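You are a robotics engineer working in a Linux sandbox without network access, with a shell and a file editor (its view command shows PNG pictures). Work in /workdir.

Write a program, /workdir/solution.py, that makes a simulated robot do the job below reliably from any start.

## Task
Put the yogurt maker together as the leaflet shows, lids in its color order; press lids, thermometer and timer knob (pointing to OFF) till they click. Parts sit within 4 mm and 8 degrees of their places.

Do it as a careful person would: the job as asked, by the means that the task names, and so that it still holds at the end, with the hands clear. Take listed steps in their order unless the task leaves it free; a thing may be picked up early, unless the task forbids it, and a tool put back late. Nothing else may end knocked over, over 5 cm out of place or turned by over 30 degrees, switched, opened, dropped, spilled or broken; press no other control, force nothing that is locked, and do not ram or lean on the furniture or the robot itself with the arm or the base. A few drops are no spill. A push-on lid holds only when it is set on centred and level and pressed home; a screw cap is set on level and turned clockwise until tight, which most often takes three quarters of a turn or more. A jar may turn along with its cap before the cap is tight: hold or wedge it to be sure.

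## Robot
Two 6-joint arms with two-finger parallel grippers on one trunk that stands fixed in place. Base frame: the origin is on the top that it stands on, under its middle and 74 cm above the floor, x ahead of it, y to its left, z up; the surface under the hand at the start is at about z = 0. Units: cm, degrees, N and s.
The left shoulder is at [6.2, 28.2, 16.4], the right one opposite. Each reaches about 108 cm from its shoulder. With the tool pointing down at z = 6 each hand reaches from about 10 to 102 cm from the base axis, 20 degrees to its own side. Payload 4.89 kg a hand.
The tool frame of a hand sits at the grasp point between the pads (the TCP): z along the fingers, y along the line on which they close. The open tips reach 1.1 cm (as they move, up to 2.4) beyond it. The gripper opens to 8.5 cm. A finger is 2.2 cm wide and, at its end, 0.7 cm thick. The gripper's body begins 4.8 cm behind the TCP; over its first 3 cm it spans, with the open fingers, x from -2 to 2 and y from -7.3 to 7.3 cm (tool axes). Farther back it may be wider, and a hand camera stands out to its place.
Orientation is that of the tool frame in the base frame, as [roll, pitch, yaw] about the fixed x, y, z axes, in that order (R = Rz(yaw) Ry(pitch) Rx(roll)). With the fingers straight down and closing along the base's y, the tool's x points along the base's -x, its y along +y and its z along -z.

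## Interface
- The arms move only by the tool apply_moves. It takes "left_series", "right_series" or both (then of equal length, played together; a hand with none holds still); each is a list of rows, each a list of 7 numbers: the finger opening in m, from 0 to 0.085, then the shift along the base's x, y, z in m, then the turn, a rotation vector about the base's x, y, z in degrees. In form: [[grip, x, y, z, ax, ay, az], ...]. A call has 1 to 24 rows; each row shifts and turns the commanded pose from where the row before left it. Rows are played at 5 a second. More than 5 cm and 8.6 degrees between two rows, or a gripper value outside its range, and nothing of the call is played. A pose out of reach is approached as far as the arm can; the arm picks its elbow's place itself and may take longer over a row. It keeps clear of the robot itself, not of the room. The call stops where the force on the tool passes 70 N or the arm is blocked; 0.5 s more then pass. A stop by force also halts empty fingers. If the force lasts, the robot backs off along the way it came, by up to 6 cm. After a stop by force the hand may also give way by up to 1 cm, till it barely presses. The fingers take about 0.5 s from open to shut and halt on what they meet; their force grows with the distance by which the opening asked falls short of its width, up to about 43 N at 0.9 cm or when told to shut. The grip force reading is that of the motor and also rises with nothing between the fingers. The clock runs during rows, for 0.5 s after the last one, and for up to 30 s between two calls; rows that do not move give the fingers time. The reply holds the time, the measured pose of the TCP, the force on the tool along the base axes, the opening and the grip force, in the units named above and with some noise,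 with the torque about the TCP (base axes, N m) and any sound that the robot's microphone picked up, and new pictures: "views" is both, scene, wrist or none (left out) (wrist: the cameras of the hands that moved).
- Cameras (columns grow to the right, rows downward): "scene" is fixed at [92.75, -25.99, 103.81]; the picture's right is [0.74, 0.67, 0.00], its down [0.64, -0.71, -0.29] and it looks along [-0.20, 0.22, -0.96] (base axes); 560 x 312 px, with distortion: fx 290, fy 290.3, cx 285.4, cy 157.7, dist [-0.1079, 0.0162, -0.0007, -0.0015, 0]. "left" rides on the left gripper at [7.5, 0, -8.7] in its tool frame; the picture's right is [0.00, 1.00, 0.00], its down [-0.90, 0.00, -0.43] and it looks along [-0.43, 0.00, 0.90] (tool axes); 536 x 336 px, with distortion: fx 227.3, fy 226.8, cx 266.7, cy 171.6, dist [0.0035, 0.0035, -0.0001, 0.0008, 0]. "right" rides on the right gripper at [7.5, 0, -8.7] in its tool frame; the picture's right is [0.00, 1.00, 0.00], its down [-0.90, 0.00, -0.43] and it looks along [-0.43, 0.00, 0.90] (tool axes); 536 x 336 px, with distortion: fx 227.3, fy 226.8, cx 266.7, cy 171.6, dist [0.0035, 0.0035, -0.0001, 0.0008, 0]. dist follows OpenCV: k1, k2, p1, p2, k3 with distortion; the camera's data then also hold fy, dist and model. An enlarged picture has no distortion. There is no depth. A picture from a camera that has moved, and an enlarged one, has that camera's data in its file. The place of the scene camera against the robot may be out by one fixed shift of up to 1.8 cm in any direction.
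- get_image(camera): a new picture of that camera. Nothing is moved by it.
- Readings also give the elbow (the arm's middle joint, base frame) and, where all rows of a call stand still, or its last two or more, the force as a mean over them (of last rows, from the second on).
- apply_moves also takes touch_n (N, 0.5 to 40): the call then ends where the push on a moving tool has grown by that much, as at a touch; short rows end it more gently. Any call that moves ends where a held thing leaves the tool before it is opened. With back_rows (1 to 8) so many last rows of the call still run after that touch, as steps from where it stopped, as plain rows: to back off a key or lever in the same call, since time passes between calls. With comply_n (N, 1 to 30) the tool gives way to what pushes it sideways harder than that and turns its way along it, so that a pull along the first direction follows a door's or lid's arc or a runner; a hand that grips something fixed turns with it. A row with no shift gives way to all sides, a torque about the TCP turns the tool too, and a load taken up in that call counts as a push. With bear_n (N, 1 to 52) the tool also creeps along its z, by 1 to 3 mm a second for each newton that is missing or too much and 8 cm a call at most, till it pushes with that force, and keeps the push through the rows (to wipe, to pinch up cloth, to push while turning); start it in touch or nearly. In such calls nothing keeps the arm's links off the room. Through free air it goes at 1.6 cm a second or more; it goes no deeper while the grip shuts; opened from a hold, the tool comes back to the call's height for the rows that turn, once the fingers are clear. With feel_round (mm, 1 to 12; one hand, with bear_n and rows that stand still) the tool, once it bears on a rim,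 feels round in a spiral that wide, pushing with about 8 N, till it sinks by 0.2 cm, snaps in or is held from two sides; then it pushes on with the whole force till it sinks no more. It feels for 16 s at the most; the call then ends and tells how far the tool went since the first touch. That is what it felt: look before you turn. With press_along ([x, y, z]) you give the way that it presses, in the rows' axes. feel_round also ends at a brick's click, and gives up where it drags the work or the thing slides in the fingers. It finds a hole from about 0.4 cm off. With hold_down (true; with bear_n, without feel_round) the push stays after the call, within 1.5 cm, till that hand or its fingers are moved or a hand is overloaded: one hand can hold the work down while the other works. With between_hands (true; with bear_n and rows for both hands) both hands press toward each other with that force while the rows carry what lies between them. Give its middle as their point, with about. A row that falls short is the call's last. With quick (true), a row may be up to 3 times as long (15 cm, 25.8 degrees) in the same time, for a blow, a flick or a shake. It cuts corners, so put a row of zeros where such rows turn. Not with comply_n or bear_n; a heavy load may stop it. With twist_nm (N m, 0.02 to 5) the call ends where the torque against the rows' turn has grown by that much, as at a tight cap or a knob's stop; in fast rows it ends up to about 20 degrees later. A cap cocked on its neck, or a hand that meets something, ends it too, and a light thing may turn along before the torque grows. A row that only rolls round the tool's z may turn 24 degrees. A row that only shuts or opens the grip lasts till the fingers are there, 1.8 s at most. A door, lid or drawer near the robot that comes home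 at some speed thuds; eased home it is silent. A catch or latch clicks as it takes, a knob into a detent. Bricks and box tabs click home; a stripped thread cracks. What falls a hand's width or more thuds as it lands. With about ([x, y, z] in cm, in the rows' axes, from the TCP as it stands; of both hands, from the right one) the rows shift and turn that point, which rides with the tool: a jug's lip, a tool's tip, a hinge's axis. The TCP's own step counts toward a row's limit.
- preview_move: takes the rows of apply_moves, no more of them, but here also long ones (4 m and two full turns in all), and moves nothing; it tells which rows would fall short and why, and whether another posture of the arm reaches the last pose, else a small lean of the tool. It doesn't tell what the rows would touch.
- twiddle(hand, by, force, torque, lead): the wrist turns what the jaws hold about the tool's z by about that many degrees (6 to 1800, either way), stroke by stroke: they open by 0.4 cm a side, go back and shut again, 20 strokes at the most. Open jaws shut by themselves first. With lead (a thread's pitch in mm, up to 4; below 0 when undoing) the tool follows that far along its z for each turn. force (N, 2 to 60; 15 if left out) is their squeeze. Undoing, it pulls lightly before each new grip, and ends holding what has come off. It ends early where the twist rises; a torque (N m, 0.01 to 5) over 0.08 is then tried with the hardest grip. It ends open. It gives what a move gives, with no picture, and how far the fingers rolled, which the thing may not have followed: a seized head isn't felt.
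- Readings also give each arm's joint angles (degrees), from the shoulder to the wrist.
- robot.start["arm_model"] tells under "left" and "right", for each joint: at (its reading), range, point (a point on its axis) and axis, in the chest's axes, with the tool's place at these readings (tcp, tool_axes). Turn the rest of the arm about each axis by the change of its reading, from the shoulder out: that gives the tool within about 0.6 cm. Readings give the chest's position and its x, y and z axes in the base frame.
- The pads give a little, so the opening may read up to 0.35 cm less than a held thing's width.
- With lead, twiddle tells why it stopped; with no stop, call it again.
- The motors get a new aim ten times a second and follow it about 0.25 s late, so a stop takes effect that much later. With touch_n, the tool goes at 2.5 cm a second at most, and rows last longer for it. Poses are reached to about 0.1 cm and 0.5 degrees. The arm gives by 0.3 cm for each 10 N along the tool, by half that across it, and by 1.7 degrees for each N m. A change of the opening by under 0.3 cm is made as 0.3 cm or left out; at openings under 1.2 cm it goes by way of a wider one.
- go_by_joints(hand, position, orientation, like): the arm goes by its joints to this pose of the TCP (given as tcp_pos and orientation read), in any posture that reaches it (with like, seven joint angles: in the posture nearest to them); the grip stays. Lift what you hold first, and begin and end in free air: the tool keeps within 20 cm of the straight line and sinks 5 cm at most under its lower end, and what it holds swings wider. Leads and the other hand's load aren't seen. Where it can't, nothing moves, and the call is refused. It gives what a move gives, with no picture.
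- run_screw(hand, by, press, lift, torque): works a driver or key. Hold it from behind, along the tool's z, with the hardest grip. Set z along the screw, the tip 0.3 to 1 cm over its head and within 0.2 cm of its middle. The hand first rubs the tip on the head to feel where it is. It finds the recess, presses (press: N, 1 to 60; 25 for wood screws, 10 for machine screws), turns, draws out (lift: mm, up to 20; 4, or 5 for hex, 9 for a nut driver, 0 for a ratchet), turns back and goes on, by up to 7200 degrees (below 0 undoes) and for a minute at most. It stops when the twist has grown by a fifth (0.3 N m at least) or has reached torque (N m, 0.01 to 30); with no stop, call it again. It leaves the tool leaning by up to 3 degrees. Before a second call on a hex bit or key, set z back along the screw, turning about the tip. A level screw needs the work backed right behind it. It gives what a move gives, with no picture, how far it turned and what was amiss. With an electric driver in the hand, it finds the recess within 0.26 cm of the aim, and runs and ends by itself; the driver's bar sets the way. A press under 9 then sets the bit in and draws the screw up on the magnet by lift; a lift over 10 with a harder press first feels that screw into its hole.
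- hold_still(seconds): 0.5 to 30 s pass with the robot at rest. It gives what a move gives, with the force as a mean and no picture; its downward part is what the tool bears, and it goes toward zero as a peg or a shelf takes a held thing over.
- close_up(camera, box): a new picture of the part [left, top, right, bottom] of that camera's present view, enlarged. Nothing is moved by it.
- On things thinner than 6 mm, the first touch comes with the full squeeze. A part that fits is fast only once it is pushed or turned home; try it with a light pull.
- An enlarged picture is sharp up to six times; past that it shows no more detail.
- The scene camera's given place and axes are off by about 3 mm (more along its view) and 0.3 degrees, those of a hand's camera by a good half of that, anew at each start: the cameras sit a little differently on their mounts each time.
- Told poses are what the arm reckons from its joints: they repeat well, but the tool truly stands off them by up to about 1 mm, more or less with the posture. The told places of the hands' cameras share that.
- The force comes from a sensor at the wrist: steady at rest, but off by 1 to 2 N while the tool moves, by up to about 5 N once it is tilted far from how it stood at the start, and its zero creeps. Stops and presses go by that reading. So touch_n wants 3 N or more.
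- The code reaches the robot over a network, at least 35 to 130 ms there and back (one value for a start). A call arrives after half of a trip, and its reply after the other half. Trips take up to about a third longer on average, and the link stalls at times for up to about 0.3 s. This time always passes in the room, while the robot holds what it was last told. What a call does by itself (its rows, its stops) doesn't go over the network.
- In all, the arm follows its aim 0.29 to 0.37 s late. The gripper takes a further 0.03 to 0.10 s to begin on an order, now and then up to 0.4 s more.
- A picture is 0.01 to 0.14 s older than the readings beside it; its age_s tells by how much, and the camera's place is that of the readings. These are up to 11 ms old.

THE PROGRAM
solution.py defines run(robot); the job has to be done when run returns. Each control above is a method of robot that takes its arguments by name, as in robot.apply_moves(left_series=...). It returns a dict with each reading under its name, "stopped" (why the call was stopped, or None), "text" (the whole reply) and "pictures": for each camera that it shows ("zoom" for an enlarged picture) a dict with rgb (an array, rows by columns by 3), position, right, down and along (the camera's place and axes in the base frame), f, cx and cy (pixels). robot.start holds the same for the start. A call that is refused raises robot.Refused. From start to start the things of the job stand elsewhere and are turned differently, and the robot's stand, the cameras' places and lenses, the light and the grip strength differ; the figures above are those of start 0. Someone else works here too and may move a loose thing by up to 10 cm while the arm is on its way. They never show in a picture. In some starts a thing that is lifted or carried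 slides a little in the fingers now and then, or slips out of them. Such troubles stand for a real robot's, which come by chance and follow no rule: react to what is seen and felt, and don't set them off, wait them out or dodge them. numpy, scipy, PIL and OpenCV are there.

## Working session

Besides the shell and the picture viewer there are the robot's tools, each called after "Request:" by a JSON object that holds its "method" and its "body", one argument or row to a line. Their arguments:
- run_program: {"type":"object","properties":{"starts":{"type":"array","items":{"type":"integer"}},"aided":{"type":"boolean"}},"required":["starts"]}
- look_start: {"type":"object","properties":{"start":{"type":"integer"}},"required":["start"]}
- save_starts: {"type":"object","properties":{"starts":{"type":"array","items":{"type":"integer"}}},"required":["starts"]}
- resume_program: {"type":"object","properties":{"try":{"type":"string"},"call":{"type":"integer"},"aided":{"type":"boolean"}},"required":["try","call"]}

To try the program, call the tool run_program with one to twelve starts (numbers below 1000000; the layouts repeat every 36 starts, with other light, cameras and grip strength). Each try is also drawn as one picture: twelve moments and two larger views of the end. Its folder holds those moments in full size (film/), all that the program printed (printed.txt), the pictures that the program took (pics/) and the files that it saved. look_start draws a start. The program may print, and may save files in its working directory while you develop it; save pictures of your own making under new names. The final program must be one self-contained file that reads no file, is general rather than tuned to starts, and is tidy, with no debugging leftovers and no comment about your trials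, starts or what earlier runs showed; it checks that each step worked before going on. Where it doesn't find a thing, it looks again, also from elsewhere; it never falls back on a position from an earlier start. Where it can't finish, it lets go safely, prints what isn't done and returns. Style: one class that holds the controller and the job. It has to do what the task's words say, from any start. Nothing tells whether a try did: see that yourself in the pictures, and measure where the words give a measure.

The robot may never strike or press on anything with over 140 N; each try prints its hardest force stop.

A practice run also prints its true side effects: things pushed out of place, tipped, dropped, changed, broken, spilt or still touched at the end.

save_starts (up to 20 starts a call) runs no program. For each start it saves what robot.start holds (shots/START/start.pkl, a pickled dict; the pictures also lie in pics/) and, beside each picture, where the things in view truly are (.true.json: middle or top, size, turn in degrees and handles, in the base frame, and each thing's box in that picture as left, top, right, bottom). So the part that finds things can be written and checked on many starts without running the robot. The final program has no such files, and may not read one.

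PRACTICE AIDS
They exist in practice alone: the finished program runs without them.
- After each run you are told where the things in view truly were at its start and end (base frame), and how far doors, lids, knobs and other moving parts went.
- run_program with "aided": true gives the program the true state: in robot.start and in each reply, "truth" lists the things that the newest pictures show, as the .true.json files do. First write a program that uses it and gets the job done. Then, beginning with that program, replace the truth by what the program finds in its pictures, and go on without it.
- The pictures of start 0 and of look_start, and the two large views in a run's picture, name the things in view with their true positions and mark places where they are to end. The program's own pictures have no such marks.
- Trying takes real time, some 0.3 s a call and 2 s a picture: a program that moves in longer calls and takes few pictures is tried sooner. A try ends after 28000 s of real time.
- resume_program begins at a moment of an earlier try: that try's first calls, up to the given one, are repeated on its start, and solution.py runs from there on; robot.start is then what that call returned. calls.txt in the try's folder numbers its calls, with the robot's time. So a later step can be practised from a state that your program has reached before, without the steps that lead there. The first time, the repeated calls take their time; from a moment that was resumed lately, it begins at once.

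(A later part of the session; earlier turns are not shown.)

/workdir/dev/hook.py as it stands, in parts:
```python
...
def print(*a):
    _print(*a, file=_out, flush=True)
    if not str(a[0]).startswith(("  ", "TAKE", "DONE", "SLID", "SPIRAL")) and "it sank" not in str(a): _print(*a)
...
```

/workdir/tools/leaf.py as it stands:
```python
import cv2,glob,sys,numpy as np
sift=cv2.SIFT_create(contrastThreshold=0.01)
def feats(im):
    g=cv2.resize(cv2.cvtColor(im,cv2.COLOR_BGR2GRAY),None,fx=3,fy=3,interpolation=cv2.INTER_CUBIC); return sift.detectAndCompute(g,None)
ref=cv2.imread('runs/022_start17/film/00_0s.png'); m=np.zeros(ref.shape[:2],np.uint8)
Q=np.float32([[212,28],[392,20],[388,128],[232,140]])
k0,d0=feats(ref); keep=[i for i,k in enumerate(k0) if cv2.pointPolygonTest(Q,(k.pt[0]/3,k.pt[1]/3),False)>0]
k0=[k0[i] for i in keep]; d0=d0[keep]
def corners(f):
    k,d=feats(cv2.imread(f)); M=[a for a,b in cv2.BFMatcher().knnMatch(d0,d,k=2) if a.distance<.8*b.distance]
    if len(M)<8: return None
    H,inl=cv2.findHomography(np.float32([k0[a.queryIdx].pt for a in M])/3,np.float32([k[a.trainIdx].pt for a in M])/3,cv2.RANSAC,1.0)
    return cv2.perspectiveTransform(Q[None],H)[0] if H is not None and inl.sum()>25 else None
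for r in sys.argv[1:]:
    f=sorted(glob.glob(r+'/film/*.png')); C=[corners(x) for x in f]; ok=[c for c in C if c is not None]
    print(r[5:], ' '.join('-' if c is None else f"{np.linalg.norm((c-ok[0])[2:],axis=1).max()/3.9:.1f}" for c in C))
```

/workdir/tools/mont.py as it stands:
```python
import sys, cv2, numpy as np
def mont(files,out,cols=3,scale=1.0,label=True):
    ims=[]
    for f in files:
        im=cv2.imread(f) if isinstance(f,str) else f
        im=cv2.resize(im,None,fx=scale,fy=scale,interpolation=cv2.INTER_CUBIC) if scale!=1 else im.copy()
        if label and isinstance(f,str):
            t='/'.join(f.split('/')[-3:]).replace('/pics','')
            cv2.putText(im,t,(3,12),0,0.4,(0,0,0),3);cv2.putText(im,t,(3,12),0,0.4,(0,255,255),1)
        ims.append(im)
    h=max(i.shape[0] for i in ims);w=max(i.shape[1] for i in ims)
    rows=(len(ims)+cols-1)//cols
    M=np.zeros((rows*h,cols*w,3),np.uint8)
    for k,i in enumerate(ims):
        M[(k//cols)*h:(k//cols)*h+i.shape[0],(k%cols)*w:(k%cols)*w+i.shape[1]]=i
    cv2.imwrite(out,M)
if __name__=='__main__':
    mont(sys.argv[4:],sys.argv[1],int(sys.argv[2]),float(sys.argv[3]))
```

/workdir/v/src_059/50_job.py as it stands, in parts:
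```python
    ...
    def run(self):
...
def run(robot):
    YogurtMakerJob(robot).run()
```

Request:
{"method": "run_program", "body": {
  "starts": [205,206,207,208,209,210,211,212,213,214,215]
}}

```text
start 205: the program ran to its end; ended at 877 s after 584 calls; force stops 0; side effects: none; picture: runs/060_start205/film.png
truly, at the start (base frame, cm): yogurt maker base middle [53.5, 3.6, 2.9], turned 88.0 degrees; jar rack middle [43.8, -28.5, 2.8], turned 86.0 degrees; yogurt jar middle [64.7, -31.3, 3.9], turned 90.0 degrees; yogurt jar middle [56.8, -31.3, 3.9], turned 90.0 degrees; yogurt jar middle [64.7, -23.4, 3.9], turned 90.0 degrees; yogurt jar middle [56.8, -23.4, 3.9], turned 90.0 degrees; yogurt jar middle [64.7, -15.5, 3.9], turned 90.0 degrees; yogurt jar middle [56.8, -15.5, 3.9], turned 90.0 degrees; clear cover middle [44.3, 32.0, 4.4], turned 90.0 degrees; red jar lid middle [57.2, 31.0, 1.1], turned 90.0 degrees; red jar lid middle [65.0, 39.0, 1.1], turned 90.0 degrees; yellow jar lid middle [65.0, 23.0, 1.1], turned 90.0 degrees; yellow jar lid middle [57.2, 39.0, 1.1], turned 90.0 degrees; blue jar lid middle [65.0, 31.0, 1.1], turned 90.0 degrees; blue jar lid middle [57.6, 22.2, 1.1], turned -24.0 degrees; dial thermometer middle [62.3, 45.8, 3.4], turned 90.0 degrees
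truly, at the end (base frame, cm): yogurt maker base middle [53.5, 3.6, 2.9], turned 88.0 degrees; jar rack middle [51.5, 3.6, 4.5], turned 88.0 degrees; yogurt jar middle [55.1, -3.8, 5.6], turned 50.0 degrees; yogurt jar middle [47.3, -3.3, 5.6], turned 134.0 degrees; yogurt jar middle [55.3, 3.5, 5.6], turned 131.0 degrees; yogurt jar middle [47.6, 3.8, 5.6], turned 131.0 degrees; yogurt jar middle [55.7, 10.5, 5.6], turned 166.0 degrees; yogurt jar middle [47.9, 11.0, 5.6], turned 89.0 degrees; clear cover middle [51.4, 3.6, 8.9], turned 88.0 degrees; red jar lid middle [55.1, -3.8, 8.7], turned 91.0 degrees; red jar lid middle [47.3, -3.3, 8.7], turned 154.0 degrees; yellow jar lid middle [47.6, 3.8, 8.7], turned 125.0 degrees; yellow jar lid middle [55.3, 3.5, 8.7], turned 90.0 degrees; blue jar lid middle [47.9, 11.0, 8.7], turned 81.0 degrees; blue jar lid middle [55.7, 10.5, 8.7], turned 26.0 degrees; dial thermometer middle [51.7, 10.8, 9.7], turned 88.0 degrees

start 206: the program ran to its end; ended at 1057 s after 630 calls; force stops 0; side effects: none; picture: runs/060_start206/film.png
truly, at the start (base frame, cm): yogurt maker base middle [55.3, -5.3, 2.9], turned 93.0 degrees; jar rack middle [43.2, -35.5, 2.8], turned 91.0 degrees; yogurt jar middle [63.8, -42.9, 3.9], turned 91.0 degrees; yogurt jar middle [55.9, -43.0, 3.9], turned 91.0 degrees; yogurt jar middle [65.1, -35.8, 3.9], turned 110.0 degrees; yogurt jar middle [55.7, -35.1, 3.9], turned 91.0 degrees; yogurt jar middle [63.4, -27.1, 3.9], turned 91.0 degrees; yogurt jar middle [55.5, -27.2, 3.9], turned 91.0 degrees; clear cover middle [44.3, 22.0, 4.4], turned 90.0 degrees; red jar lid middle [57.2, 21.0, 1.1], turned 90.0 degrees; red jar lid middle [65.0, 29.0, 1.1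], turned 90.0 degrees; yellow jar lid middle [65.0, 13.0, 1.1], turned 90.0 degrees; yellow jar lid middle [57.2, 29.0, 1.1], turned 90.0 degrees; blue jar lid middle [65.0, 21.0, 1.1], turned 90.0 degrees; blue jar lid middle [57.2, 13.0, 1.1], turned 90.0 degrees; dial thermometer middle [68.1, 34.5, 2.2], turned -90.0 degrees
truly, at the end (base frame, cm): yogurt maker base middle [55.3, -5.3, 2.9], turned 93.0 degrees; jar rack middle [53.2, -5.4, 4.5], turned 92.0 degrees; yogurt jar middle [57.5, -12.3, 5.6], turned 57.0 degrees; yogurt jar middle [49.7, -12.7, 5.6], turned 137.0 degrees; yogurt jar middle [57.2, -5.3, 5.6], turned 75.0 degrees; yogurt jar middle [49.4, -5.5, 5.6], turned 132.0 degrees; yogurt jar middle [56.8, 2.0, 5.6], turned 132.0 degrees; yogurt jar middle [49.1, 1.6, 5.6], turned 92.0 degrees; clear cover middle [53.3, -5.4, 8.9], turned 92.0 degrees; red jar lid middle [57.5, -12.3, 8.7], turned 115.0 degrees; red jar lid middle [49.7, -12.7, 8.7], turned 140.0 degrees; yellow jar lid middle [57.2, -5.3, 8.7], turned -140.0 degrees; yellow jar lid middle [49.4, -5.5, 8.7], turned 90.0 degrees; blue jar lid middle [56.8, 2.0, 8.7], turned 90.0 degrees; blue jar lid middle [49.1, 1.6, 8.7], turned 135.0 degrees; dial thermometer middle [53.0, 1.8, 9.7], turned 93.0 degrees
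Trying again: the jar is not where it was

start 207: the program ran to its end; ended at 928 s after 590 calls; force stops 0; side effects: none; picture: runs/060_start207/film.png
truly, at the start (base frame, cm): yogurt maker base middle [65.3, -1.6, 2.9], turned 87.0 degrees; jar rack middle [53.7, -31.0, 2.8], turned 91.0 degrees; yogurt jar middle [74.2, -38.5, 3.9], turned 91.0 degrees; yogurt jar middle [66.3, -38.6, 3.9], turned 91.0 degrees; yogurt jar middle [74.1, -30.6, 3.9], turned 91.0 degrees; yogurt jar middle [66.2, -30.7, 3.9], turned 91.0 degrees; yogurt jar middle [74.0, -22.7, 3.9], turned 91.0 degrees; yogurt jar middle [66.1, -22.8, 3.9], turned 91.0 degrees; clear cover middle [54.3, 27.0, 4.4], turned 90.0 degrees; red jar lid middle [67.2, 26.0, 1.1], turned 90.0 degrees; red jar lid middle [75.0, 34.0, 1.1], turned 90.0 degrees; yellow jar lid middle [75.0, 18.0, 1.1], turned 90.0 degrees; yellow jar lid middle [67.2, 34.0, 1.1], turned 90.0 degrees; blue jar lid middle [75.0, 26.0, 1.1], turned 90.0 degrees; blue jar lid middle [67.2, 18.0, 1.1], turned 90.0 degrees; dial thermometer middle [72.3, 40.8, 3.4], turned 90.0 degrees
truly, at the end (base frame, cm): yogurt maker base middle [65.3, -1.6, 2.9], turned 87.0 degrees; jar rack middle [63.2, -1.6, 4.5], turned -93.0 degrees; yogurt jar middle [66.9, -8.9, 5.6], turned 46.0 degrees; yogurt jar middle [58.9, -8.6, 5.6], turned 131.0 degrees; yogurt jar middle [67.2, -1.8, 5.6], turned 88.0 degrees; yogurt jar middle [59.4, -1.4, 5.6], turned 131.0 degrees; yogurt jar middle [67.5, 5.4, 5.6], turned 166.0 degrees; yogurt jar middle [59.8, 5.9, 5.6], turned 86.0 degrees; clear cover middle [63.2, -1.5, 8.9], turned 87.0 degrees; red jar lid middle [58.9, -8.6, 8.7], turned 90.0 degrees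; red jar lid middle [66.9, -8.9, 8.7], turned 125.0 degrees; yellow jar lid middle [59.4, -1.4, 8.7], turned 35.0 degrees; yellow jar lid middle [67.2, -1.8, 8.7], turned 90.0 degrees; blue jar lid middle [67.5, 5.4, 8.7], turned 120.0 degrees; blue jar lid middle [59.8, 5.9, 8.7], turned 96.0 degrees; dial thermometer middle [63.6, 5.7, 9.8], turned 87.0 degrees
Trying again: the jar is not where it was

start 208: the program ran to its end; ended at 879 s after 558 calls; force stops 0; side effects: none; picture: runs/060_start208/film.png
truly, at the start (base frame, cm): yogurt maker base middle [57.0, 4.2, 2.9], turned 2.0 degrees; jar rack middle [44.3, -23.5, 2.8], turned 90.0 degrees; yogurt jar middle [64.7, -31.3, 3.9], turned 90.0 degrees; yogurt jar middle [56.8, -31.3, 3.9], turned 90.0 degrees; yogurt jar middle [64.7, -23.4, 3.9], turned 90.0 degrees; yogurt jar middle [56.8, -23.4, 3.9], turned 90.0 degrees; yogurt jar middle [64.7, -15.5, 3.9], turned 90.0 degrees; yogurt jar middle [56.8, -15.5, 3.9], turned 90.0 degrees; clear cover middle [44.3, 32.0, 4.4], turned 90.0 degrees; red jar lid middle [57.2, 31.0, 1.1], turned 90.0 degrees; red jar lid middle [65.0, 39.0, 1.1], turned 90.0 degrees; yellow jar lid middle [65.0, 23.0, 1.1], turned 90.0 degrees; yellow jar lid middle [57.2, 39.0, 1.1], turned 90.0 degrees; blue jar lid middle [65.0, 31.0, 1.1], turned 90.0 degrees; blue jar lid middle [57.2, 23.0, 1.1], turned 90.0 degrees; dial thermometer middle [62.3, 45.8, 3.4], turned 90.0 degrees
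truly, at the end (base frame, cm): yogurt maker base middle [57.0, 4.2, 2.9], turned 2.0 degrees; jar rack middle [56.9, 6.5, 4.5], turned 2.0 degrees; yogurt jar middle [64.3, 2.8, 5.6], turned 45.0 degrees; yogurt jar middle [57.1, 2.5, 5.6], turned 89.0 degrees; yogurt jar middle [50.0, 2.4, 5.6], turned 99.0 degrees; yogurt jar middle [64.0, 10.6, 5.6], turned 179.0 degrees; yogurt jar middle [56.9, 10.3, 5.6], turned 130.0 degrees; yogurt jar middle [49.5, 10.1, 5.6], turned 80.0 degrees; clear cover middle [56.9, 6.4, 8.9], turned 2.0 degrees; red jar lid middle [49.5, 10.1, 8.7], turned 81.0 degrees; red jar lid middle [50.0, 2.4, 8.7], turned 125.0 degrees; yellow jar lid middle [57.1, 2.5, 8.7], turned 125.0 degrees; yellow jar lid middle [56.9, 10.3, 8.7], turned 90.0 degrees; blue jar lid middle [64.3, 2.8, 8.7], turned 47.0 degrees; blue jar lid middle [64.0, 10.6, 8.7], turned 90.0 degrees; dial thermometer middle [64.1, 6.7, 9.7], turned 1.0 degrees
Trying again: the jar is not where it was

start 209: the program ran to its end; ended at 912 s after 557 calls; force stops 0; side effects: none; picture: runs/060_start209/film.png
truly, at the start (base frame, cm): yogurt maker base middle [65.5, -2.2, 2.9], turned 1.0 degrees; jar rack middle [55.0, -30.0, 2.8], turned 90.0 degrees; yogurt jar middle [75.3, -37.9, 3.9], turned 90.0 degrees; yogurt jar middle [67.4, -37.9, 3.9], turned 90.0 degrees; yogurt jar middle [75.4, -30.0, 3.9], turned 90.0 degrees; yogurt jar middle [67.5, -30.0, 3.9], turned 90.0 degrees; yogurt jar middle [75.4, -22.1, 3.9], turned 90.0 degrees; yogurt jar middle [65.9, -21.0, 3.9], turned 85.0 degrees; clear cover middle [54.3, 27.0, 4.4], turned 90.0 degrees; red jar lid middle [67.2, 26.0, 1.1], turned 90.0 degrees; red jar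 lid middle [75.0, 34.0, 1.1], turned 90.0 degrees; yellow jar lid middle [75.0, 18.0, 1.1], turned 90.0 degrees; yellow jar lid middle [67.2, 34.0, 1.1], turned 90.0 degrees; blue jar lid middle [75.0, 26.0, 1.1], turned 90.0 degrees; blue jar lid middle [67.2, 18.0, 1.1], turned 90.0 degrees; dial thermometer middle [72.3, 40.8, 3.4], turned 90.0 degrees
truly, at the end (base frame, cm): yogurt maker base middle [65.5, -2.2, 2.9], turned 1.0 degrees; jar rack middle [65.5, -0.1, 4.5], turned 0.0 degrees; yogurt jar middle [72.8, -4.0, 5.6], turned 45.0 degrees; yogurt jar middle [65.6, -4.0, 5.6], turned 90.0 degrees; yogurt jar middle [58.4, -4.2, 5.6], turned -179.0 degrees; yogurt jar middle [72.7, 3.8, 5.6], turned 176.0 degrees; yogurt jar middle [65.5, 3.8, 5.6], turned 131.0 degrees; yogurt jar middle [58.3, 3.7, 5.6], turned 59.0 degrees; clear cover middle [65.6, -0.1, 8.9], turned 0.0 degrees; red jar lid middle [58.4, -4.2, 8.7], turned 115.0 degrees; red jar lid middle [58.3, 3.7, 8.7], turned 125.0 degrees; yellow jar lid middle [65.5, 3.8, 8.7], turned 125.0 degrees; yellow jar lid middle [65.6, -4.0, 8.7], turned 90.0 degrees; blue jar lid middle [72.8, -4.0, 8.7], turned 50.0 degrees; blue jar lid middle [72.7, 3.8, 8.7], turned 90.0 degrees; dial thermometer middle [72.8, -0.1, 9.7], turned 0.0 degrees

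start 210: the program ran to its end; ended at 965 s after 595 calls; force stops 0; side effects: none; picture: runs/060_start210/film.png
truly, at the start (base frame, cm): yogurt maker base middle [52.8, 5.0, 2.9], turned 89.0 degrees; jar rack middle [44.1, -22.6, 2.8], turned 89.0 degrees; yogurt jar middle [64.4, -30.6, 3.9], turned 89.0 degrees; yogurt jar middle [56.5, -30.5, 3.9], turned 89.0 degrees; yogurt jar middle [64.5, -22.7, 3.9], turned 89.0 degrees; yogurt jar middle [56.6, -22.6, 3.9], turned 89.0 degrees; yogurt jar middle [64.6, -14.8, 3.9], turned 89.0 degrees; yogurt jar middle [56.7, -14.7, 3.9], turned 89.0 degrees; clear cover middle [44.1, 33.4, 4.4], turned 93.0 degrees; red jar lid middle [57.0, 32.9, 1.1], turned 93.0 degrees; red jar lid middle [64.4, 41.3, 1.1], turned 93.0 degrees; yellow jar lid middle [65.1, 25.3, 1.1], turned 93.0 degrees; yellow jar lid middle [56.6, 40.9, 1.1], turned 93.0 degrees; blue jar lid middle [64.8, 33.3, 1.1], turned 93.0 degrees; blue jar lid middle [57.3, 24.9, 1.1], turned 93.0 degrees; dial thermometer middle [58.1, 46.9, 2.2], turned -96.0 degrees
truly, at the end (base frame, cm): yogurt maker base middle [52.8, 5.0, 2.9], turned 89.0 degrees; jar rack middle [50.7, 5.0, 4.5], turned 89.0 degrees; yogurt jar middle [54.6, -2.2, 5.6], turned 49.0 degrees; yogurt jar middle [46.6, -2.1, 5.6], turned 130.0 degrees; yogurt jar middle [54.7, 4.9, 5.6], turned 9.0 degrees; yogurt jar middle [46.8, 5.0, 5.6], turned 49.0 degrees; yogurt jar middle [54.7, 12.1, 5.6], turned 171.0 degrees; yogurt jar middle [46.9, 12.3, 5.6], turned 85.0 degrees; clear cover middle [50.7, 4.8, 8.9], turned 89.0 degrees; red jar lid middle [46.6, -2.1, 8.7], turned 92.0 degrees; red jar lid middle [54.6, -2.2, 8.7], turned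 123.0 degrees; yellow jar lid middle [46.8, 5.0, 8.7], turned 125.0 degrees; yellow jar lid middle [54.7, 4.9, 8.7], turned 67.0 degrees; blue jar lid middle [54.7, 12.1, 8.7], turned 92.0 degrees; blue jar lid middle [46.9, 12.3, 8.7], turned 93.0 degrees; dial thermometer middle [50.8, 12.0, 9.8], turned 89.0 degrees

start 211: the program ran to its end; ended at 922 s after 567 calls; force stops 0; side effects: none; picture: runs/060_start211/film.png
truly, at the start (base frame, cm): yogurt maker base middle [65.8, 4.2, 2.9], turned 89.0 degrees; jar rack middle [54.4, -26.4, 2.8], turned 92.0 degrees; yogurt jar middle [75.0, -33.7, 3.9], turned 92.0 degrees; yogurt jar middle [67.1, -33.9, 3.9], turned 92.0 degrees; yogurt jar middle [74.7, -25.8, 3.9], turned 92.0 degrees; yogurt jar middle [66.8, -26.0, 3.9], turned 92.0 degrees; yogurt jar middle [74.5, -17.9, 3.9], turned 92.0 degrees; yogurt jar middle [66.6, -18.1, 3.9], turned 92.0 degrees; clear cover middle [54.3, 32.0, 4.4], turned 90.0 degrees; red jar lid middle [67.2, 31.0, 1.1], turned 90.0 degrees; red jar lid middle [74.6, 40.1, 1.1], turned -177.0 degrees; yellow jar lid middle [75.0, 23.0, 1.1], turned 90.0 degrees; yellow jar lid middle [67.2, 39.0, 1.1], turned 90.0 degrees; blue jar lid middle [75.0, 31.0, 1.1], turned 90.0 degrees; blue jar lid middle [67.2, 23.0, 1.1], turned 90.0 degrees; dial thermometer middle [72.3, 45.8, 3.4], turned 90.0 degrees
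truly, at the end (base frame, cm): yogurt maker base middle [65.9, 4.2, 2.9], turned 89.0 degrees; jar rack middle [63.8, 4.2, 4.5], turned -91.0 degrees; yogurt jar middle [67.7, -3.1, 5.6], turned 52.0 degrees; yogurt jar middle [59.9, -2.9, 5.6], turned 131.0 degrees; yogurt jar middle [67.7, 4.3, 5.6], turned 133.0 degrees; yogurt jar middle [60.0, 4.2, 5.6], turned 133.0 degrees; yogurt jar middle [67.8, 11.3, 5.6], turned 132.0 degrees; yogurt jar middle [60.1, 11.3, 5.6], turned 88.0 degrees; clear cover middle [63.8, 4.3, 8.9], turned 89.0 degrees; red jar lid middle [59.9, -2.9, 8.7], turned 115.0 degrees; red jar lid middle [67.7, -3.1, 8.7], turned -147.0 degrees; yellow jar lid middle [60.0, 4.2, 8.7], turned 60.0 degrees; yellow jar lid middle [67.7, 4.3, 8.7], turned 90.0 degrees; blue jar lid middle [67.8, 11.3, 8.7], turned 145.0 degrees; blue jar lid middle [60.1, 11.3, 8.7], turned 130.0 degrees; dial thermometer middle [63.9, 11.5, 9.8], turned 89.0 degrees
Trying again: the rack is not where it was

start 212: the program ran to its end; ended at 923 s after 562 calls; force stops 0; side effects: none; picture: runs/060_start212/film.png
truly, at the start (base frame, cm): yogurt maker base middle [66.0, -0.6, 2.9], turned 89.0 degrees; jar rack middle [54.1, -30.5, 2.8], turned 80.0 degrees; yogurt jar middle [74.4, -37.4, 3.9], turned 87.0 degrees; yogurt jar middle [66.5, -37.0, 3.9], turned 87.0 degrees; yogurt jar middle [74.8, -29.6, 3.9], turned 87.0 degrees; yogurt jar middle [66.9, -29.1, 3.9], turned 87.0 degrees; yogurt jar middle [75.1, -20.1, 3.9], turned 170.0 degrees; yogurt jar middle [67.3, -21.2, 3.9], turned 87.0 degrees; clear cover middle [54.3, 27.0, 4.4], turned 90.0 degrees; red jar lid middle [67.2, 26.0, 1.1], turned 90.0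 degrees; red jar lid middle [75.0, 34.0, 1.1], turned 90.0 degrees; yellow jar lid middle [75.0, 18.0, 1.1], turned 90.0 degrees; yellow jar lid middle [67.2, 34.0, 1.1], turned 90.0 degrees; blue jar lid middle [75.0, 26.0, 1.1], turned 90.0 degrees; blue jar lid middle [67.2, 18.0, 1.1], turned 90.0 degrees; dial thermometer middle [72.3, 40.8, 3.4], turned 90.0 degrees
truly, at the end (base frame, cm): yogurt maker base middle [65.9, -0.7, 2.9], turned 89.0 degrees; jar rack middle [63.8, -0.7, 4.5], turned 89.0 degrees; yogurt jar middle [67.6, -7.9, 5.6], turned 42.0 degrees; yogurt jar middle [59.8, -7.7, 5.6], turned 126.0 degrees; yogurt jar middle [67.6, -0.6, 5.6], turned 47.0 degrees; yogurt jar middle [60.0, -0.7, 5.6], turned 46.0 degrees; yogurt jar middle [67.8, 6.4, 5.6], turned 127.0 degrees; yogurt jar middle [60.1, 6.5, 5.6], turned 1.0 degrees; clear cover middle [63.8, -0.7, 8.9], turned 89.0 degrees; red jar lid middle [67.6, -7.9, 8.7], turned 115.0 degrees; red jar lid middle [59.8, -7.7, 8.7], turned 120.0 degrees; yellow jar lid middle [60.0, -0.7, 8.7], turned -145.0 degrees; yellow jar lid middle [67.6, -0.6, 8.7], turned 90.0 degrees; blue jar lid middle [67.8, 6.4, 8.7], turned 130.0 degrees; blue jar lid middle [60.1, 6.5, 8.7], turned 130.0 degrees; dial thermometer middle [63.9, 6.4, 9.7], turned 88.0 degrees
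Trying again: the jar is not where it was

start 213: the program ran to its end; ended at 916 s after 567 calls; force stops 0; side effects: none; picture: runs/060_start213/film.png
truly, at the start (base frame, cm): yogurt maker base middle [61.9, -2.3, 2.9], turned -7.0 degrees; jar rack middle [49.3, -28.5, 2.8], turned 90.0 degrees; yogurt jar middle [69.7, -36.3, 3.9], turned 90.0 degrees; yogurt jar middle [61.8, -36.3, 3.9], turned 90.0 degrees; yogurt jar middle [69.7, -28.4, 3.9], turned 90.0 degrees; yogurt jar middle [61.8, -28.4, 3.9], turned 90.0 degrees; yogurt jar middle [69.7, -20.5, 3.9], turned 90.0 degrees; yogurt jar middle [61.8, -20.5, 3.9], turned 90.0 degrees; clear cover middle [49.3, 27.0, 4.4], turned 90.0 degrees; red jar lid middle [62.2, 26.0, 1.1], turned 90.0 degrees; red jar lid middle [70.0, 34.0, 1.1], turned 90.0 degrees; yellow jar lid middle [70.0, 18.0, 1.1], turned 90.0 degrees; yellow jar lid middle [62.2, 34.0, 1.1], turned 90.0 degrees; blue jar lid middle [70.0, 26.0, 1.1], turned 90.0 degrees; blue jar lid middle [62.2, 18.0, 1.1], turned 90.0 degrees; dial thermometer middle [67.3, 40.8, 3.4], turned 90.0 degrees
truly, at the end (base frame, cm): yogurt maker base middle [61.9, -2.3, 2.9], turned -7.0 degrees; jar rack middle [62.1, -0.2, 4.5], turned 174.0 degrees; yogurt jar middle [68.8, -5.0, 5.6], turned 36.0 degrees; yogurt jar middle [61.6, -4.1, 5.6], turned 85.0 degrees; yogurt jar middle [54.6, -3.2, 5.6], turned 171.0 degrees; yogurt jar middle [69.7, 2.8, 5.6], turned 170.0 degrees; yogurt jar middle [62.5, 3.7, 5.6], turned 125.0 degrees; yogurt jar middle [55.4, 4.4, 5.6], turned 75.0 degrees; clear cover middle [62.2, -0.2, 8.9], turned -7.0 degrees; red jar lid middle [55.4, 4.4, 8.7], turned 90.0 degrees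; red jar lid middle [54.6, -3.2, 8.7], turned 30.0 degrees; yellow jar lid middle [62.5, 3.7, 8.7], turned 125.0 degrees; yellow jar lid middle [61.6, -4.1, 8.7], turned 90.0 degrees; blue jar lid middle [68.8, -5.0, 8.7], turned 90.0 degrees; blue jar lid middle [69.7, 2.8, 8.7], turned 90.0 degrees; dial thermometer middle [69.3, -1.1, 9.7], turned -7.0 degrees
Trying again: the rack is not where it was

start 214: the program ran to its end; ended at 861 s after 549 calls; force stops 0; side effects: none; picture: runs/060_start214/film.png
truly, at the start (base frame, cm): yogurt maker base middle [55.7, 9.4, 2.9], turned 85.0 degrees; jar rack middle [44.8, -19.8, 2.8], turned 89.0 degrees; yogurt jar middle [65.1, -27.8, 3.9], turned 89.0 degrees; yogurt jar middle [57.2, -27.7, 3.9], turned 89.0 degrees; yogurt jar middle [65.2, -19.9, 3.9], turned 89.0 degrees; yogurt jar middle [57.3, -19.8, 3.9], turned 89.0 degrees; yogurt jar middle [65.3, -12.0, 3.9], turned 89.0 degrees; yogurt jar middle [57.4, -11.9, 3.9], turned 89.0 degrees; clear cover middle [44.3, 37.0, 4.4], turned 90.0 degrees; red jar lid middle [57.2, 36.0, 1.1], turned 90.0 degrees; red jar lid middle [65.0, 44.0, 1.1], turned 90.0 degrees; yellow jar lid middle [65.0, 28.0, 1.1], turned 90.0 degrees; yellow jar lid middle [57.2, 44.0, 1.1], turned 90.0 degrees; blue jar lid middle [65.0, 36.0, 1.1], turned 90.0 degrees; blue jar lid middle [57.2, 28.0, 1.1], turned 90.0 degrees; dial thermometer middle [62.3, 50.8, 3.4], turned 90.0 degrees
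truly, at the end (base frame, cm): yogurt maker base middle [55.7, 9.4, 2.9], turned 85.0 degrees; jar rack middle [53.7, 9.6, 4.5], turned 84.0 degrees; yogurt jar middle [56.9, 2.1, 5.6], turned 44.0 degrees; yogurt jar middle [49.2, 2.9, 5.6], turned 125.0 degrees; yogurt jar middle [57.7, 9.2, 5.6], turned 125.0 degrees; yogurt jar middle [49.7, 9.9, 5.6], turned 43.0 degrees; yogurt jar middle [58.2, 16.4, 5.6], turned 164.0 degrees; yogurt jar middle [50.6, 17.2, 5.6], turned 80.0 degrees; clear cover middle [53.6, 9.6, 8.9], turned 84.0 degrees; red jar lid middle [49.2, 2.9, 8.7], turned 90.0 degrees; red jar lid middle [56.9, 2.1, 8.7], turned 145.0 degrees; yellow jar lid middle [57.7, 9.2, 8.7], turned 60.0 degrees; yellow jar lid middle [49.7, 9.9, 8.7], turned 90.0 degrees; blue jar lid middle [50.6, 17.2, 8.7], turned 90.0 degrees; blue jar lid middle [58.2, 16.4, 8.7], turned 130.0 degrees; dial thermometer middle [54.4, 16.7, 9.8], turned 84.0 degrees

start 215: the program ran to its end; ended at 986 s after 602 calls; force stops 0; side effects: none; picture: runs/060_start215/film.png
truly, at the start (base frame, cm): yogurt maker base middle [62.1, -1.1, 2.9], turned -6.0 degrees; jar rack middle [54.9, -28.5, 2.8], turned 83.0 degrees; yogurt jar middle [74.2, -38.6, 3.9], turned 83.0 degrees; yogurt jar middle [66.4, -37.6, 3.9], turned 83.0 degrees; yogurt jar middle [75.1, -30.7, 3.9], turned 83.0 degrees; yogurt jar middle [67.3, -29.8, 3.9], turned 83.0 degrees; yogurt jar middle [76.0, -22.9, 3.9], turned 83.0 degrees; yogurt jar middle [68.2, -22.0, 3.9], turned 83.0 degrees; clear cover middle [54.6, 26.8, 4.4], turned 92.0 degrees; red jar lid middle [67.6, 26.2, 1.1], turned 92.0 degrees; red jar lid middle [75.1, 34.5, 1.1], turned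 92.0 degrees; yellow jar lid middle [75.7, 18.5, 1.1], turned 92.0 degrees; yellow jar lid middle [67.3, 34.2, 1.1], turned 92.0 degrees; blue jar lid middle [75.4, 26.5, 1.1], turned 92.0 degrees; blue jar lid middle [67.9, 18.2, 1.1], turned 92.0 degrees; dial thermometer middle [75.9, 46.3, 3.0], turned 165.0 degrees
truly, at the end (base frame, cm): yogurt maker base middle [62.2, -1.1, 2.9], turned -6.0 degrees; jar rack middle [62.4, 1.0, 4.5], turned -6.0 degrees; yogurt jar middle [69.2, -3.7, 5.6], turned 29.0 degrees; yogurt jar middle [62.0, -2.8, 5.6], turned 78.0 degrees; yogurt jar middle [55.0, -2.1, 5.6], turned 93.0 degrees; yogurt jar middle [70.1, 4.1, 5.6], turned 88.0 degrees; yogurt jar middle [62.9, 4.8, 5.6], turned 43.0 degrees; yogurt jar middle [55.8, 5.7, 5.6], turned -10.0 degrees; clear cover middle [62.6, 1.0, 8.9], turned -6.0 degrees; red jar lid middle [55.0, -2.1, 8.7], turned 92.0 degrees; red jar lid middle [55.8, 5.7, 8.7], turned 127.0 degrees; yellow jar lid middle [62.9, 4.8, 8.7], turned 123.0 degrees; yellow jar lid middle [62.0, -2.8, 8.7], turned 92.0 degrees; blue jar lid middle [70.1, 4.1, 8.7], turned 93.0 degrees; blue jar lid middle [69.2, -3.7, 8.7], turned 93.0 degrees; dial thermometer middle [69.7, 0.2, 9.7], turned -7.0 degrees
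```

```bash
cd /workdir && python3 tools/leaf.py runs/060_*; ls tools; for d in runs/060_*; do echo $d: $(cat $d/printed.txt); done; head -c 600 runs/060_start205/calls.txt; echo; grep -c -i click runs/060_*/calls.txt; ls runs/060_start205/pics | head -5; ls runs/060_start205/pics | wc -l
```

```text
060_start205 0.0 - - - - - - - - - - 0.5
060_start206 0.0 - 1.0 - - 1.0 1.0 1.3 0.9 1.0 1.0 0.9
060_start207 0.0 - 0.3 - - 0.6 - 0.6 0.4 0.4 0.4 0.3
060_start208 0.0 - 0.1 0.1 0.4 0.1 0.1 1.2 0.1 0.5 0.1 0.0
060_start209 0.0 1.2 0.1 0.3 0.5 - 0.2 0.2 0.1 0.1 0.6 0.0
060_start210 0.0 0.1 0.1 0.2 0.1 - 0.2 0.7 - 0.2 0.3 1.3
060_start211 0.0 - 0.1 0.4 0.2 0.3 0.4 0.2 0.1 0.3 0.1 0.0
060_start212 0.0 - 0.9 - - - - - 0.8 1.4 0.3 0.1
060_start213 0.0 - 0.1 0.2 - 0.5 0.2 - 0.4 0.4 - 0.1
060_start214 0.0 0.2 0.1 0.1 0.7 0.2 0.1 0.1 - 0.7 1.1 0.7
060_start215 0.0 0.2 0.2 0.1 0.3 0.1 0.2 0.1 0.2 0.2 0.2 0.1
arm.py
arm2.py
armclear.py
ba.py
ed.py
ev.py
geo.py
leaf.py
leaf2.py
leaf3.py
leaf4.py
leafmont.py
lg.py
m1.py
mont.py
mstat.py
off.py
spread.py
state.py
sum.py
summ.py
t1.py
t10.py
t11.py
t12.py
t13.py
t14.py
t15.py
t16.py
t17.py
t18.py
t19.py
t2.py
t20.py
t21.py
t22.py
t23.py
t24.py
t3.py
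t30.py
t31.py
t32.py
t33.py
t34.py
t35.py
t36.py
t37.py
t4.py
t5.py
t6.py
t7.py
t8.py
t9.py
top.py
tune.py
tune_base.py
views.py
runs/060_start205:
runs/060_start206: Trying again: the jar is not where it was
runs/060_start207: Trying again: the jar is not where it was
runs/060_start208: Trying again: the jar is not where it was
runs/060_start209:
runs/060_start210:
runs/060_start211: Trying again: the rack is not where it was
runs/060_start212: Trying again: the jar is not where it was
runs/060_start213: Trying again: the rack is not where it was
runs/060_start214:
runs/060_start215:
1 1.9 s apply_moves
2 1.9 s get_image
3 4.6 s apply_moves
4 4.6 s get_image
5 9.2 s apply_moves
6 12.2 s apply_moves
7 12.3 s get_image
8 16.5 s apply_moves
9 16.6 s get_image
10 22.1 s apply_moves
11 24.3 s apply_moves
12 24.4 s get_image
13 30.7 s apply_moves
14 34.8 s apply_moves
15 34.8 s get_image
16 39.1 s apply_moves
17 39.2 s get_image
18 44.7 s apply_moves
19 46.9 s apply_moves
20 47.0 s get_image
21 52.2 s apply_moves
22 53.5 s apply_moves
23 53.5 s get_image
24 59.0 s apply_moves
25 60.3 s apply_moves
26 61.5 s apply_moves
27 61.6 s get_image
28 67.5 s apply_moves
29 67.6 s close_up
runs/060_start205/calls.txt:0
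runs/060_start206/calls.txt:0
runs/060_start207/calls.txt:0
runs/060_start208/calls.txt:0
runs/060_start209/calls.txt:0
runs/060_start210/calls.txt:0
runs/060_start211/calls.txt:0
runs/060_start212/calls.txt:0
runs/060_start213/calls.txt:0
runs/060_start214/calls.txt:0
runs/060_start215/calls.txt:0
000_left.json
000_left.png
000_right.json
000_right.png
000_scene.json
274
```

View /workdir/runs/060_start215/film.png

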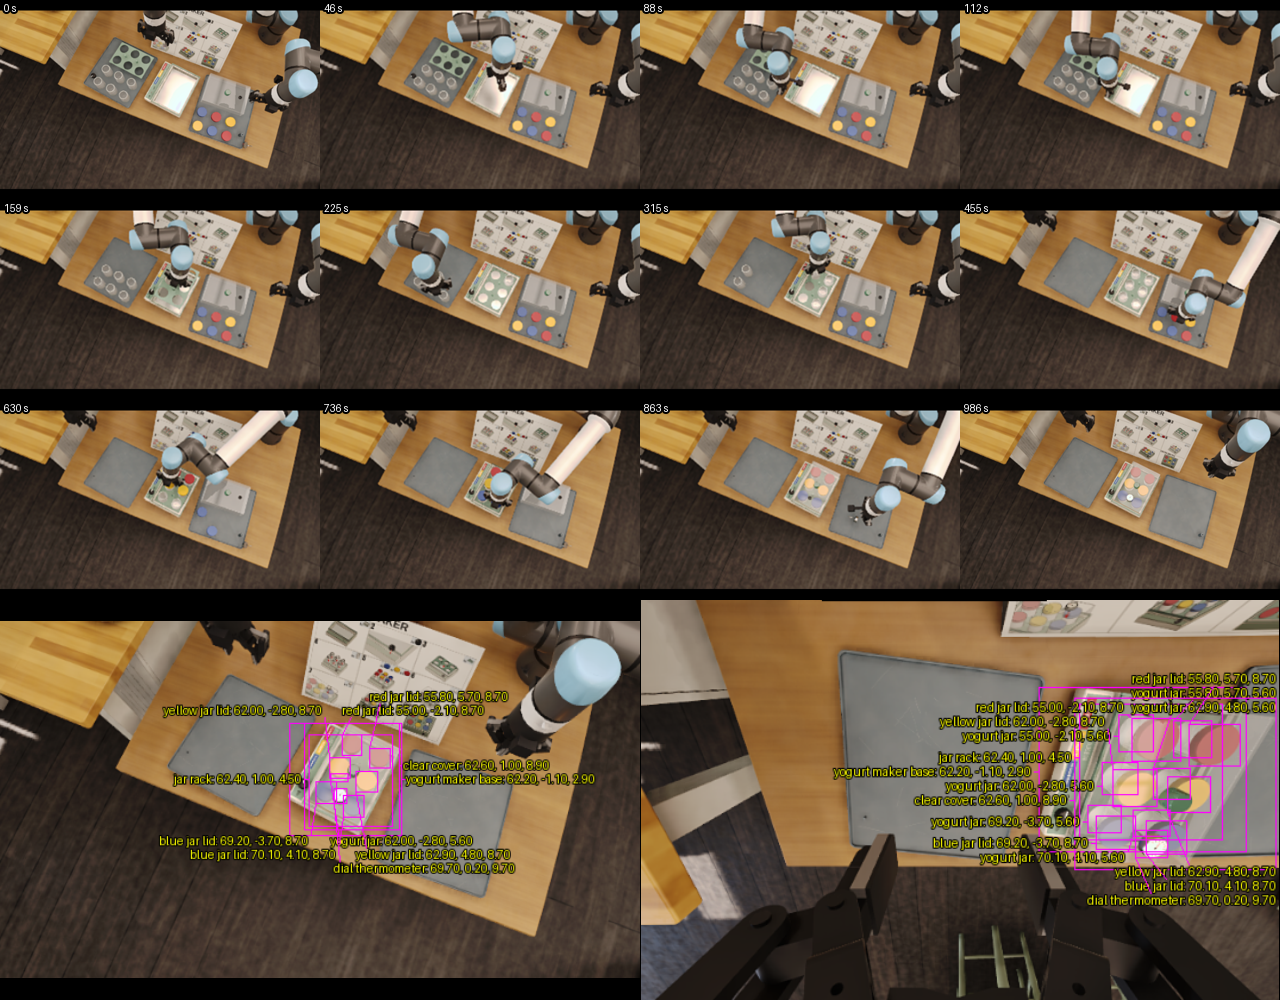

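```bash
cd /workdir && cat > /tmp/err.py <<'E'
import numpy as np
R={205:((53.5,3.6,88),(51.5,3.6,88),[(55.1,-3.8),(47.3,-3.3),(55.3,3.5),(47.6,3.8),(55.7,10.5),(47.9,11.0)],(51.4,3.6,88),(51.7,10.8,88)),
206:((55.3,-5.3,93),(53.2,-5.4,92),[(57.5,-12.3),(49.7,-12.7),(57.2,-5.3),(49.4,-5.5),(56.8,2.0),(49.1,1.6)],(53.3,-5.4,92),(53.0,1.8,93)),
207:((65.3,-1.6,87),(63.2,-1.6,87),[(66.9,-8.9),(58.9,-8.6),(67.2,-1.8),(59.4,-1.4),(67.5,5.4),(59.8,5.9)],(63.2,-1.5,87),(63.6,5.7,87)),
208:((57.0,4.2,2),(56.9,6.5,2),[(64.3,2.8),(57.1,2.5),(50.0,2.4),(64.0,10.6),(56.9,10.3),(49.5,10.1)],(56.9,6.4,2),(64.1,6.7,1)),
209:((65.5,-2.2,1),(65.5,-0.1,0),[(72.8,-4.0),(65.6,-4.0),(58.4,-4.2),(72.7,3.8),(65.5,3.8),(58.3,3.7)],(65.6,-0.1,0),(72.8,-0.1,0)),
210:((52.8,5.0,89),(50.7,5.0,89),[(54.6,-2.2),(46.6,-2.1),(54.7,4.9),(46.8,5.0),(54.7,12.1),(46.9,12.3)],(50.7,4.8,89),(50.8,12.0,89)),
211:((65.9,4.2,89),(63.8,4.2,89),[(67.7,-3.1),(59.9,-2.9),(67.7,4.3),(60.0,4.2),(67.8,11.3),(60.1,11.3)],(63.8,4.3,89),(63.9,11.5,89)),
212:((65.9,-0.7,89),(63.8,-0.7,89),[(67.6,-7.9),(59.8,-7.7),(67.6,-0.6),(60.0,-0.7),(67.8,6.4),(60.1,6.5)],(63.8,-0.7,89),(63.9,6.4,88)),
213:((61.9,-2.3,-7),(62.1,-0.2,-6),[(68.8,-5.0),(61.6,-4.1),(54.6,-3.2),(69.7,2.8),(62.5,3.7),(55.4,4.4)],(62.2,-0.2,-7),(69.3,-1.1,-7)),
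214:((55.7,9.4,85),(53.7,9.6,84),[(56.9,2.1),(49.2,2.9),(57.7,9.2),(49.7,9.9),(58.2,16.4),(50.6,17.2)],(53.6,9.6,84),(54.4,16.7,84)),
215:((62.2,-1.1,-6),(62.4,1.0,-6),[(69.2,-3.7),(62.0,-2.8),(55.0,-2.1),(70.1,4.1),(62.9,4.8),(55.8,5.7)],(62.6,1.0,-6),(69.7,0.2,-7))}
for n,(b,r,js,c,t) in R.items():
    a=np.radians(b[2]); M=np.array([[np.cos(a),np.sin(a)],[-np.sin(a),np.cos(a)]])
    L=lambda p:M@(np.array(p[:2])-b[:2])-(0,2.15)
    pl=np.array([(x,y) for x in(-7.2,0,7.2) for y in(-3.9,3.9)])
    je=max(np.linalg.norm(pl-L(j),axis=1).min() for j in js)
    print(n,'mm: rack %.1f jars<=%.1f cover %.1f therm %.1f'%(10*np.linalg.norm(L(r)),10*je,10*np.linalg.norm(L(c)),10*np.linalg.norm(L(t)-(7.2,0))),'deg',r[2]-b[2],c[2]-b[2],t[2]-b[2])
E
python3 /tmp/err.py; grep -n "def .*knob" solution.py; sed -n "$(grep -n 'def .*knob' solution.py | head -1 | cut -d: -f1),+5p" solution.py; grep -n "def run" -A45 solution.py | head -90; grep -n close_up runs/060_start205/calls.txt | head -20; ls runs/060_start205/pics | grep png | head -50 | tr '\n' ' '
```

```text
205 mm: rack 1.7 jars<=3.1 cover 0.9 therm 1.2 deg 0 0 0
206 mm: rack 0.5 jars<=2.2 cover 1.5 therm 2.2 deg -1 -1 0
207 mm: rack 1.2 jars<=2.3 cover 0.5 therm 0.7 deg 0 0 0
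208 mm: rack 1.5 jars<=2.4 cover 0.6 therm 1.0 deg 0 0 -1
209 mm: rack 0.6 jars<=2.0 cover 1.5 therm 2.2 deg -1 -1 -1
210 mm: rack 0.6 jars<=1.8 cover 2.4 therm 2.4 deg 0 0 0
211 mm: rack 0.6 jars<=2.4 cover 0.8 therm 0.7 deg 0 0 0
212 mm: rack 0.6 jars<=1.8 cover 0.6 therm 1.4 deg 0 0 -1
213 mm: rack 0.7 jars<=2.0 cover 0.5 therm 0.6 deg 1 0 0
214 mm: rack 1.4 jars<=3.2 cover 0.4 therm 2.2 deg -1 -1 -1
215 mm: rack 0.5 jars<=1.4 cover 1.8 therm 1.4 deg 0 0 -1
1178:    def free_knob(self, knob, yaw):
    def free_knob(self, knob, yaw):
        """Where the fingers have no room at a yaw, takes the knob by other lobes and sets it in the empty well."""
        points = self.obstacles(knob)

        def room(angle):
            return self.merit(self.grasp_pose("knob", knob.pose, angle), GRASP["knob"][1], points)
1335:    def run(self):
1336-        try:
1337-            self.assemble()
1338-        except (RuntimeError, self.robot.Refused) as trouble:
1339-            wanted = [kind for stock in STOCK.values() for kind, count in stock.items() for _ in range(count)]
1340-            for kind in ["holder"] + [part.kind for part in self.fitted]:
1341-                wanted.remove(kind)
1342-            print(f"Not finished: {trouble}. Not fitted: {', '.join(wanted)}.")
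1343-        for self.hand in (self.hand, OTHER[self.hand]):
1344-            try:
1345-                self.travel(frame((55, 28 * SIDE[self.hand], 36), downward(0)))
1346-            except (RuntimeError, self.robot.Refused) as trouble:
1347-                print(f"The {self.hand} hand stays where it is: {trouble}.")
1348-
1349-
1350:def run(robot):
1351-    YogurtMakerJob(robot).run()
29:29 67.6 s close_up
33:33 74.9 s close_up
41:41 84.0 s close_up
44:44 90.2 s close_up
46:46 90.7 s close_up
49:49 94.3 s close_up
53:53 99.2 s close_up
68:68 121.4 s close_up
93:93 164.4 s close_up
95:95 168.8 s close_up
97:97 173.1 s close_up
99:99 178.7 s close_up
103:103 183.9 s close_up
111:111 194.6 s close_up
114:114 199.5 s close_up
118:118 203.5 s close_up
123:123 210.4 s close_up
125:125 213.8 s close_up
129:129 219.4 s close_up
135:135 227.6 s close_up
000_left.png 000_right.png 000_scene.png 002_left.png 004_right.png 008_left.png 011_left.png 015_left.png 019_right.png 022_right.png 026_right.png 030_right.png 035_right.png 038_zoom.png 043_zoom.png 052_zoom.png 056_zoom.png 057_right.png 058_zoom.png 062_zoom.png 067_zoom.png 083_right.png 085_zoom.png 090_right.png 095_right.png 101_right.png 104_right.png 110_right.png 115_zoom.png 117_zoom.png 120_zoom.png 122_zoom.png 127_zoom.png 136_zoom.png 139_zoom.png 140_right.png 144_zoom.png 149_zoom.png 151_zoom.png 156_zoom.png 163_zoom.png 166_zoom.png 167_right.png 170_zoom.png 177_zoom.png 179_zoom.png 184_zoom.png 188_zoom.png 192_zoom.png 193_right.png 
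```

```bash
cd /workdir && cat > /tmp/kn.py <<'E'
import glob,re,subprocess,os
out=[]
for d in sorted(glob.glob('runs/059_*')+glob.glob('runs/060_*')):
    cu=[int(l.split()[0]) for l in open(d+'/calls.txt') if 'close_up' in l]
    zs=sorted(glob.glob(d+'/pics/*_zoom.png'),key=lambda p:int(os.path.basename(p).split('_')[0]))
    k=next((i for i in range(3,len(cu)-1) if cu[i]-cu[i-1]>=10 and cu[i+1]-cu[i]>=14),None)
    print(d,len(cu),len(zs),k,cu[:16])
    if k is not None: out.append(zs[k])
subprocess.run(['python3','tools/mont.py','/tmp/knobs.png','6','0.6']+out)
E
python3 /tmp/kn.py
```

```text
runs/059_start192 112 112 7 [29, 33, 37, 40, 42, 45, 54, 76, 99, 101, 103, 105, 109, 112, 115, 119]
runs/059_start193 105 105 7 [29, 33, 37, 40, 42, 45, 49, 67, 102, 104, 106, 108, 112, 116, 119, 123]
runs/059_start194 112 112 6 [30, 34, 37, 41, 43, 46, 57, 76, 104, 106, 108, 110, 114, 120, 123, 127]
runs/059_start195 107 107 7 [30, 34, 37, 40, 42, 45, 52, 65, 97, 99, 101, 103, 107, 110, 113, 117]
runs/059_start196 102 102 7 [29, 33, 36, 39, 41, 44, 51, 66, 90, 92, 94, 96, 100, 108, 111, 115]
runs/059_start197 102 102 7 [29, 33, 41, 45, 47, 50, 54, 74, 101, 103, 105, 107, 111, 115, 118, 122]
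runs/059_start199 112 112 7 [29, 33, 41, 44, 46, 49, 54, 75, 103, 105, 107, 109, 113, 120, 123, 127]
runs/059_start200 112 112 6 [29, 33, 37, 40, 42, 45, 56, 74, 98, 100, 102, 104, 108, 112, 115, 119]
runs/059_start201 114 114 7 [29, 33, 37, 40, 42, 45, 49, 68, 99, 101, 103, 105, 109, 113, 116, 120]
runs/059_start202 104 104 7 [29, 33, 41, 44, 46, 49, 53, 69, 96, 98, 100, 102, 106, 114, 117, 121]
runs/059_start203 102 102 7 [29, 33, 39, 42, 44, 47, 55, 71, 96, 98, 100, 102, 106, 111, 114, 118]
runs/059_start204 122 122 7 [30, 34, 38, 41, 43, 46, 52, 64, 87, 89, 91, 93, 97, 104, 119, 121]
runs/060_start205 102 102 7 [29, 33, 41, 44, 46, 49, 53, 68, 93, 95, 97, 99, 103, 111, 114, 118]
runs/060_start206 114 114 6 [29, 33, 41, 44, 46, 49, 60, 80, 108, 110, 112, 114, 118, 126, 129, 133]
runs/060_start207 104 104 7 [29, 33, 37, 40, 42, 45, 54, 72, 97, 99, 101, 103, 107, 114, 117, 121]
runs/060_start208 104 104 7 [29, 33, 41, 45, 47, 50, 60, 73, 100, 102, 104, 106, 110, 118, 121, 125]
runs/060_start209 102 102 7 [29, 33, 41, 45, 47, 50, 54, 67, 96, 98, 100, 102, 106, 114, 117, 121]
runs/060_start210 113 113 8 [29, 31, 35, 42, 45, 47, 50, 55, 68, 99, 101, 103, 105, 109, 113, 116]
runs/060_start211 103 103 7 [30, 34, 38, 42, 44, 47, 52, 68, 87, 112, 114, 116, 118, 122, 125, 128]
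runs/060_start212 104 104 7 [29, 33, 37, 40, 42, 45, 55, 68, 98, 100, 102, 104, 108, 116, 119, 123]
runs/060_start213 103 103 7 [29, 33, 37, 41, 43, 46, 51, 70, 88, 118, 120, 122, 124, 128, 135, 138]
runs/060_start214 102 102 7 [30, 34, 38, 42, 44, 47, 51, 69, 97, 99, 101, 103, 107, 110, 113, 117]
runs/060_start215 112 112 7 [29, 33, 36, 40, 42, 45, 54, 71, 99, 101, 103, 105, 109, 112, 115, 119]
```

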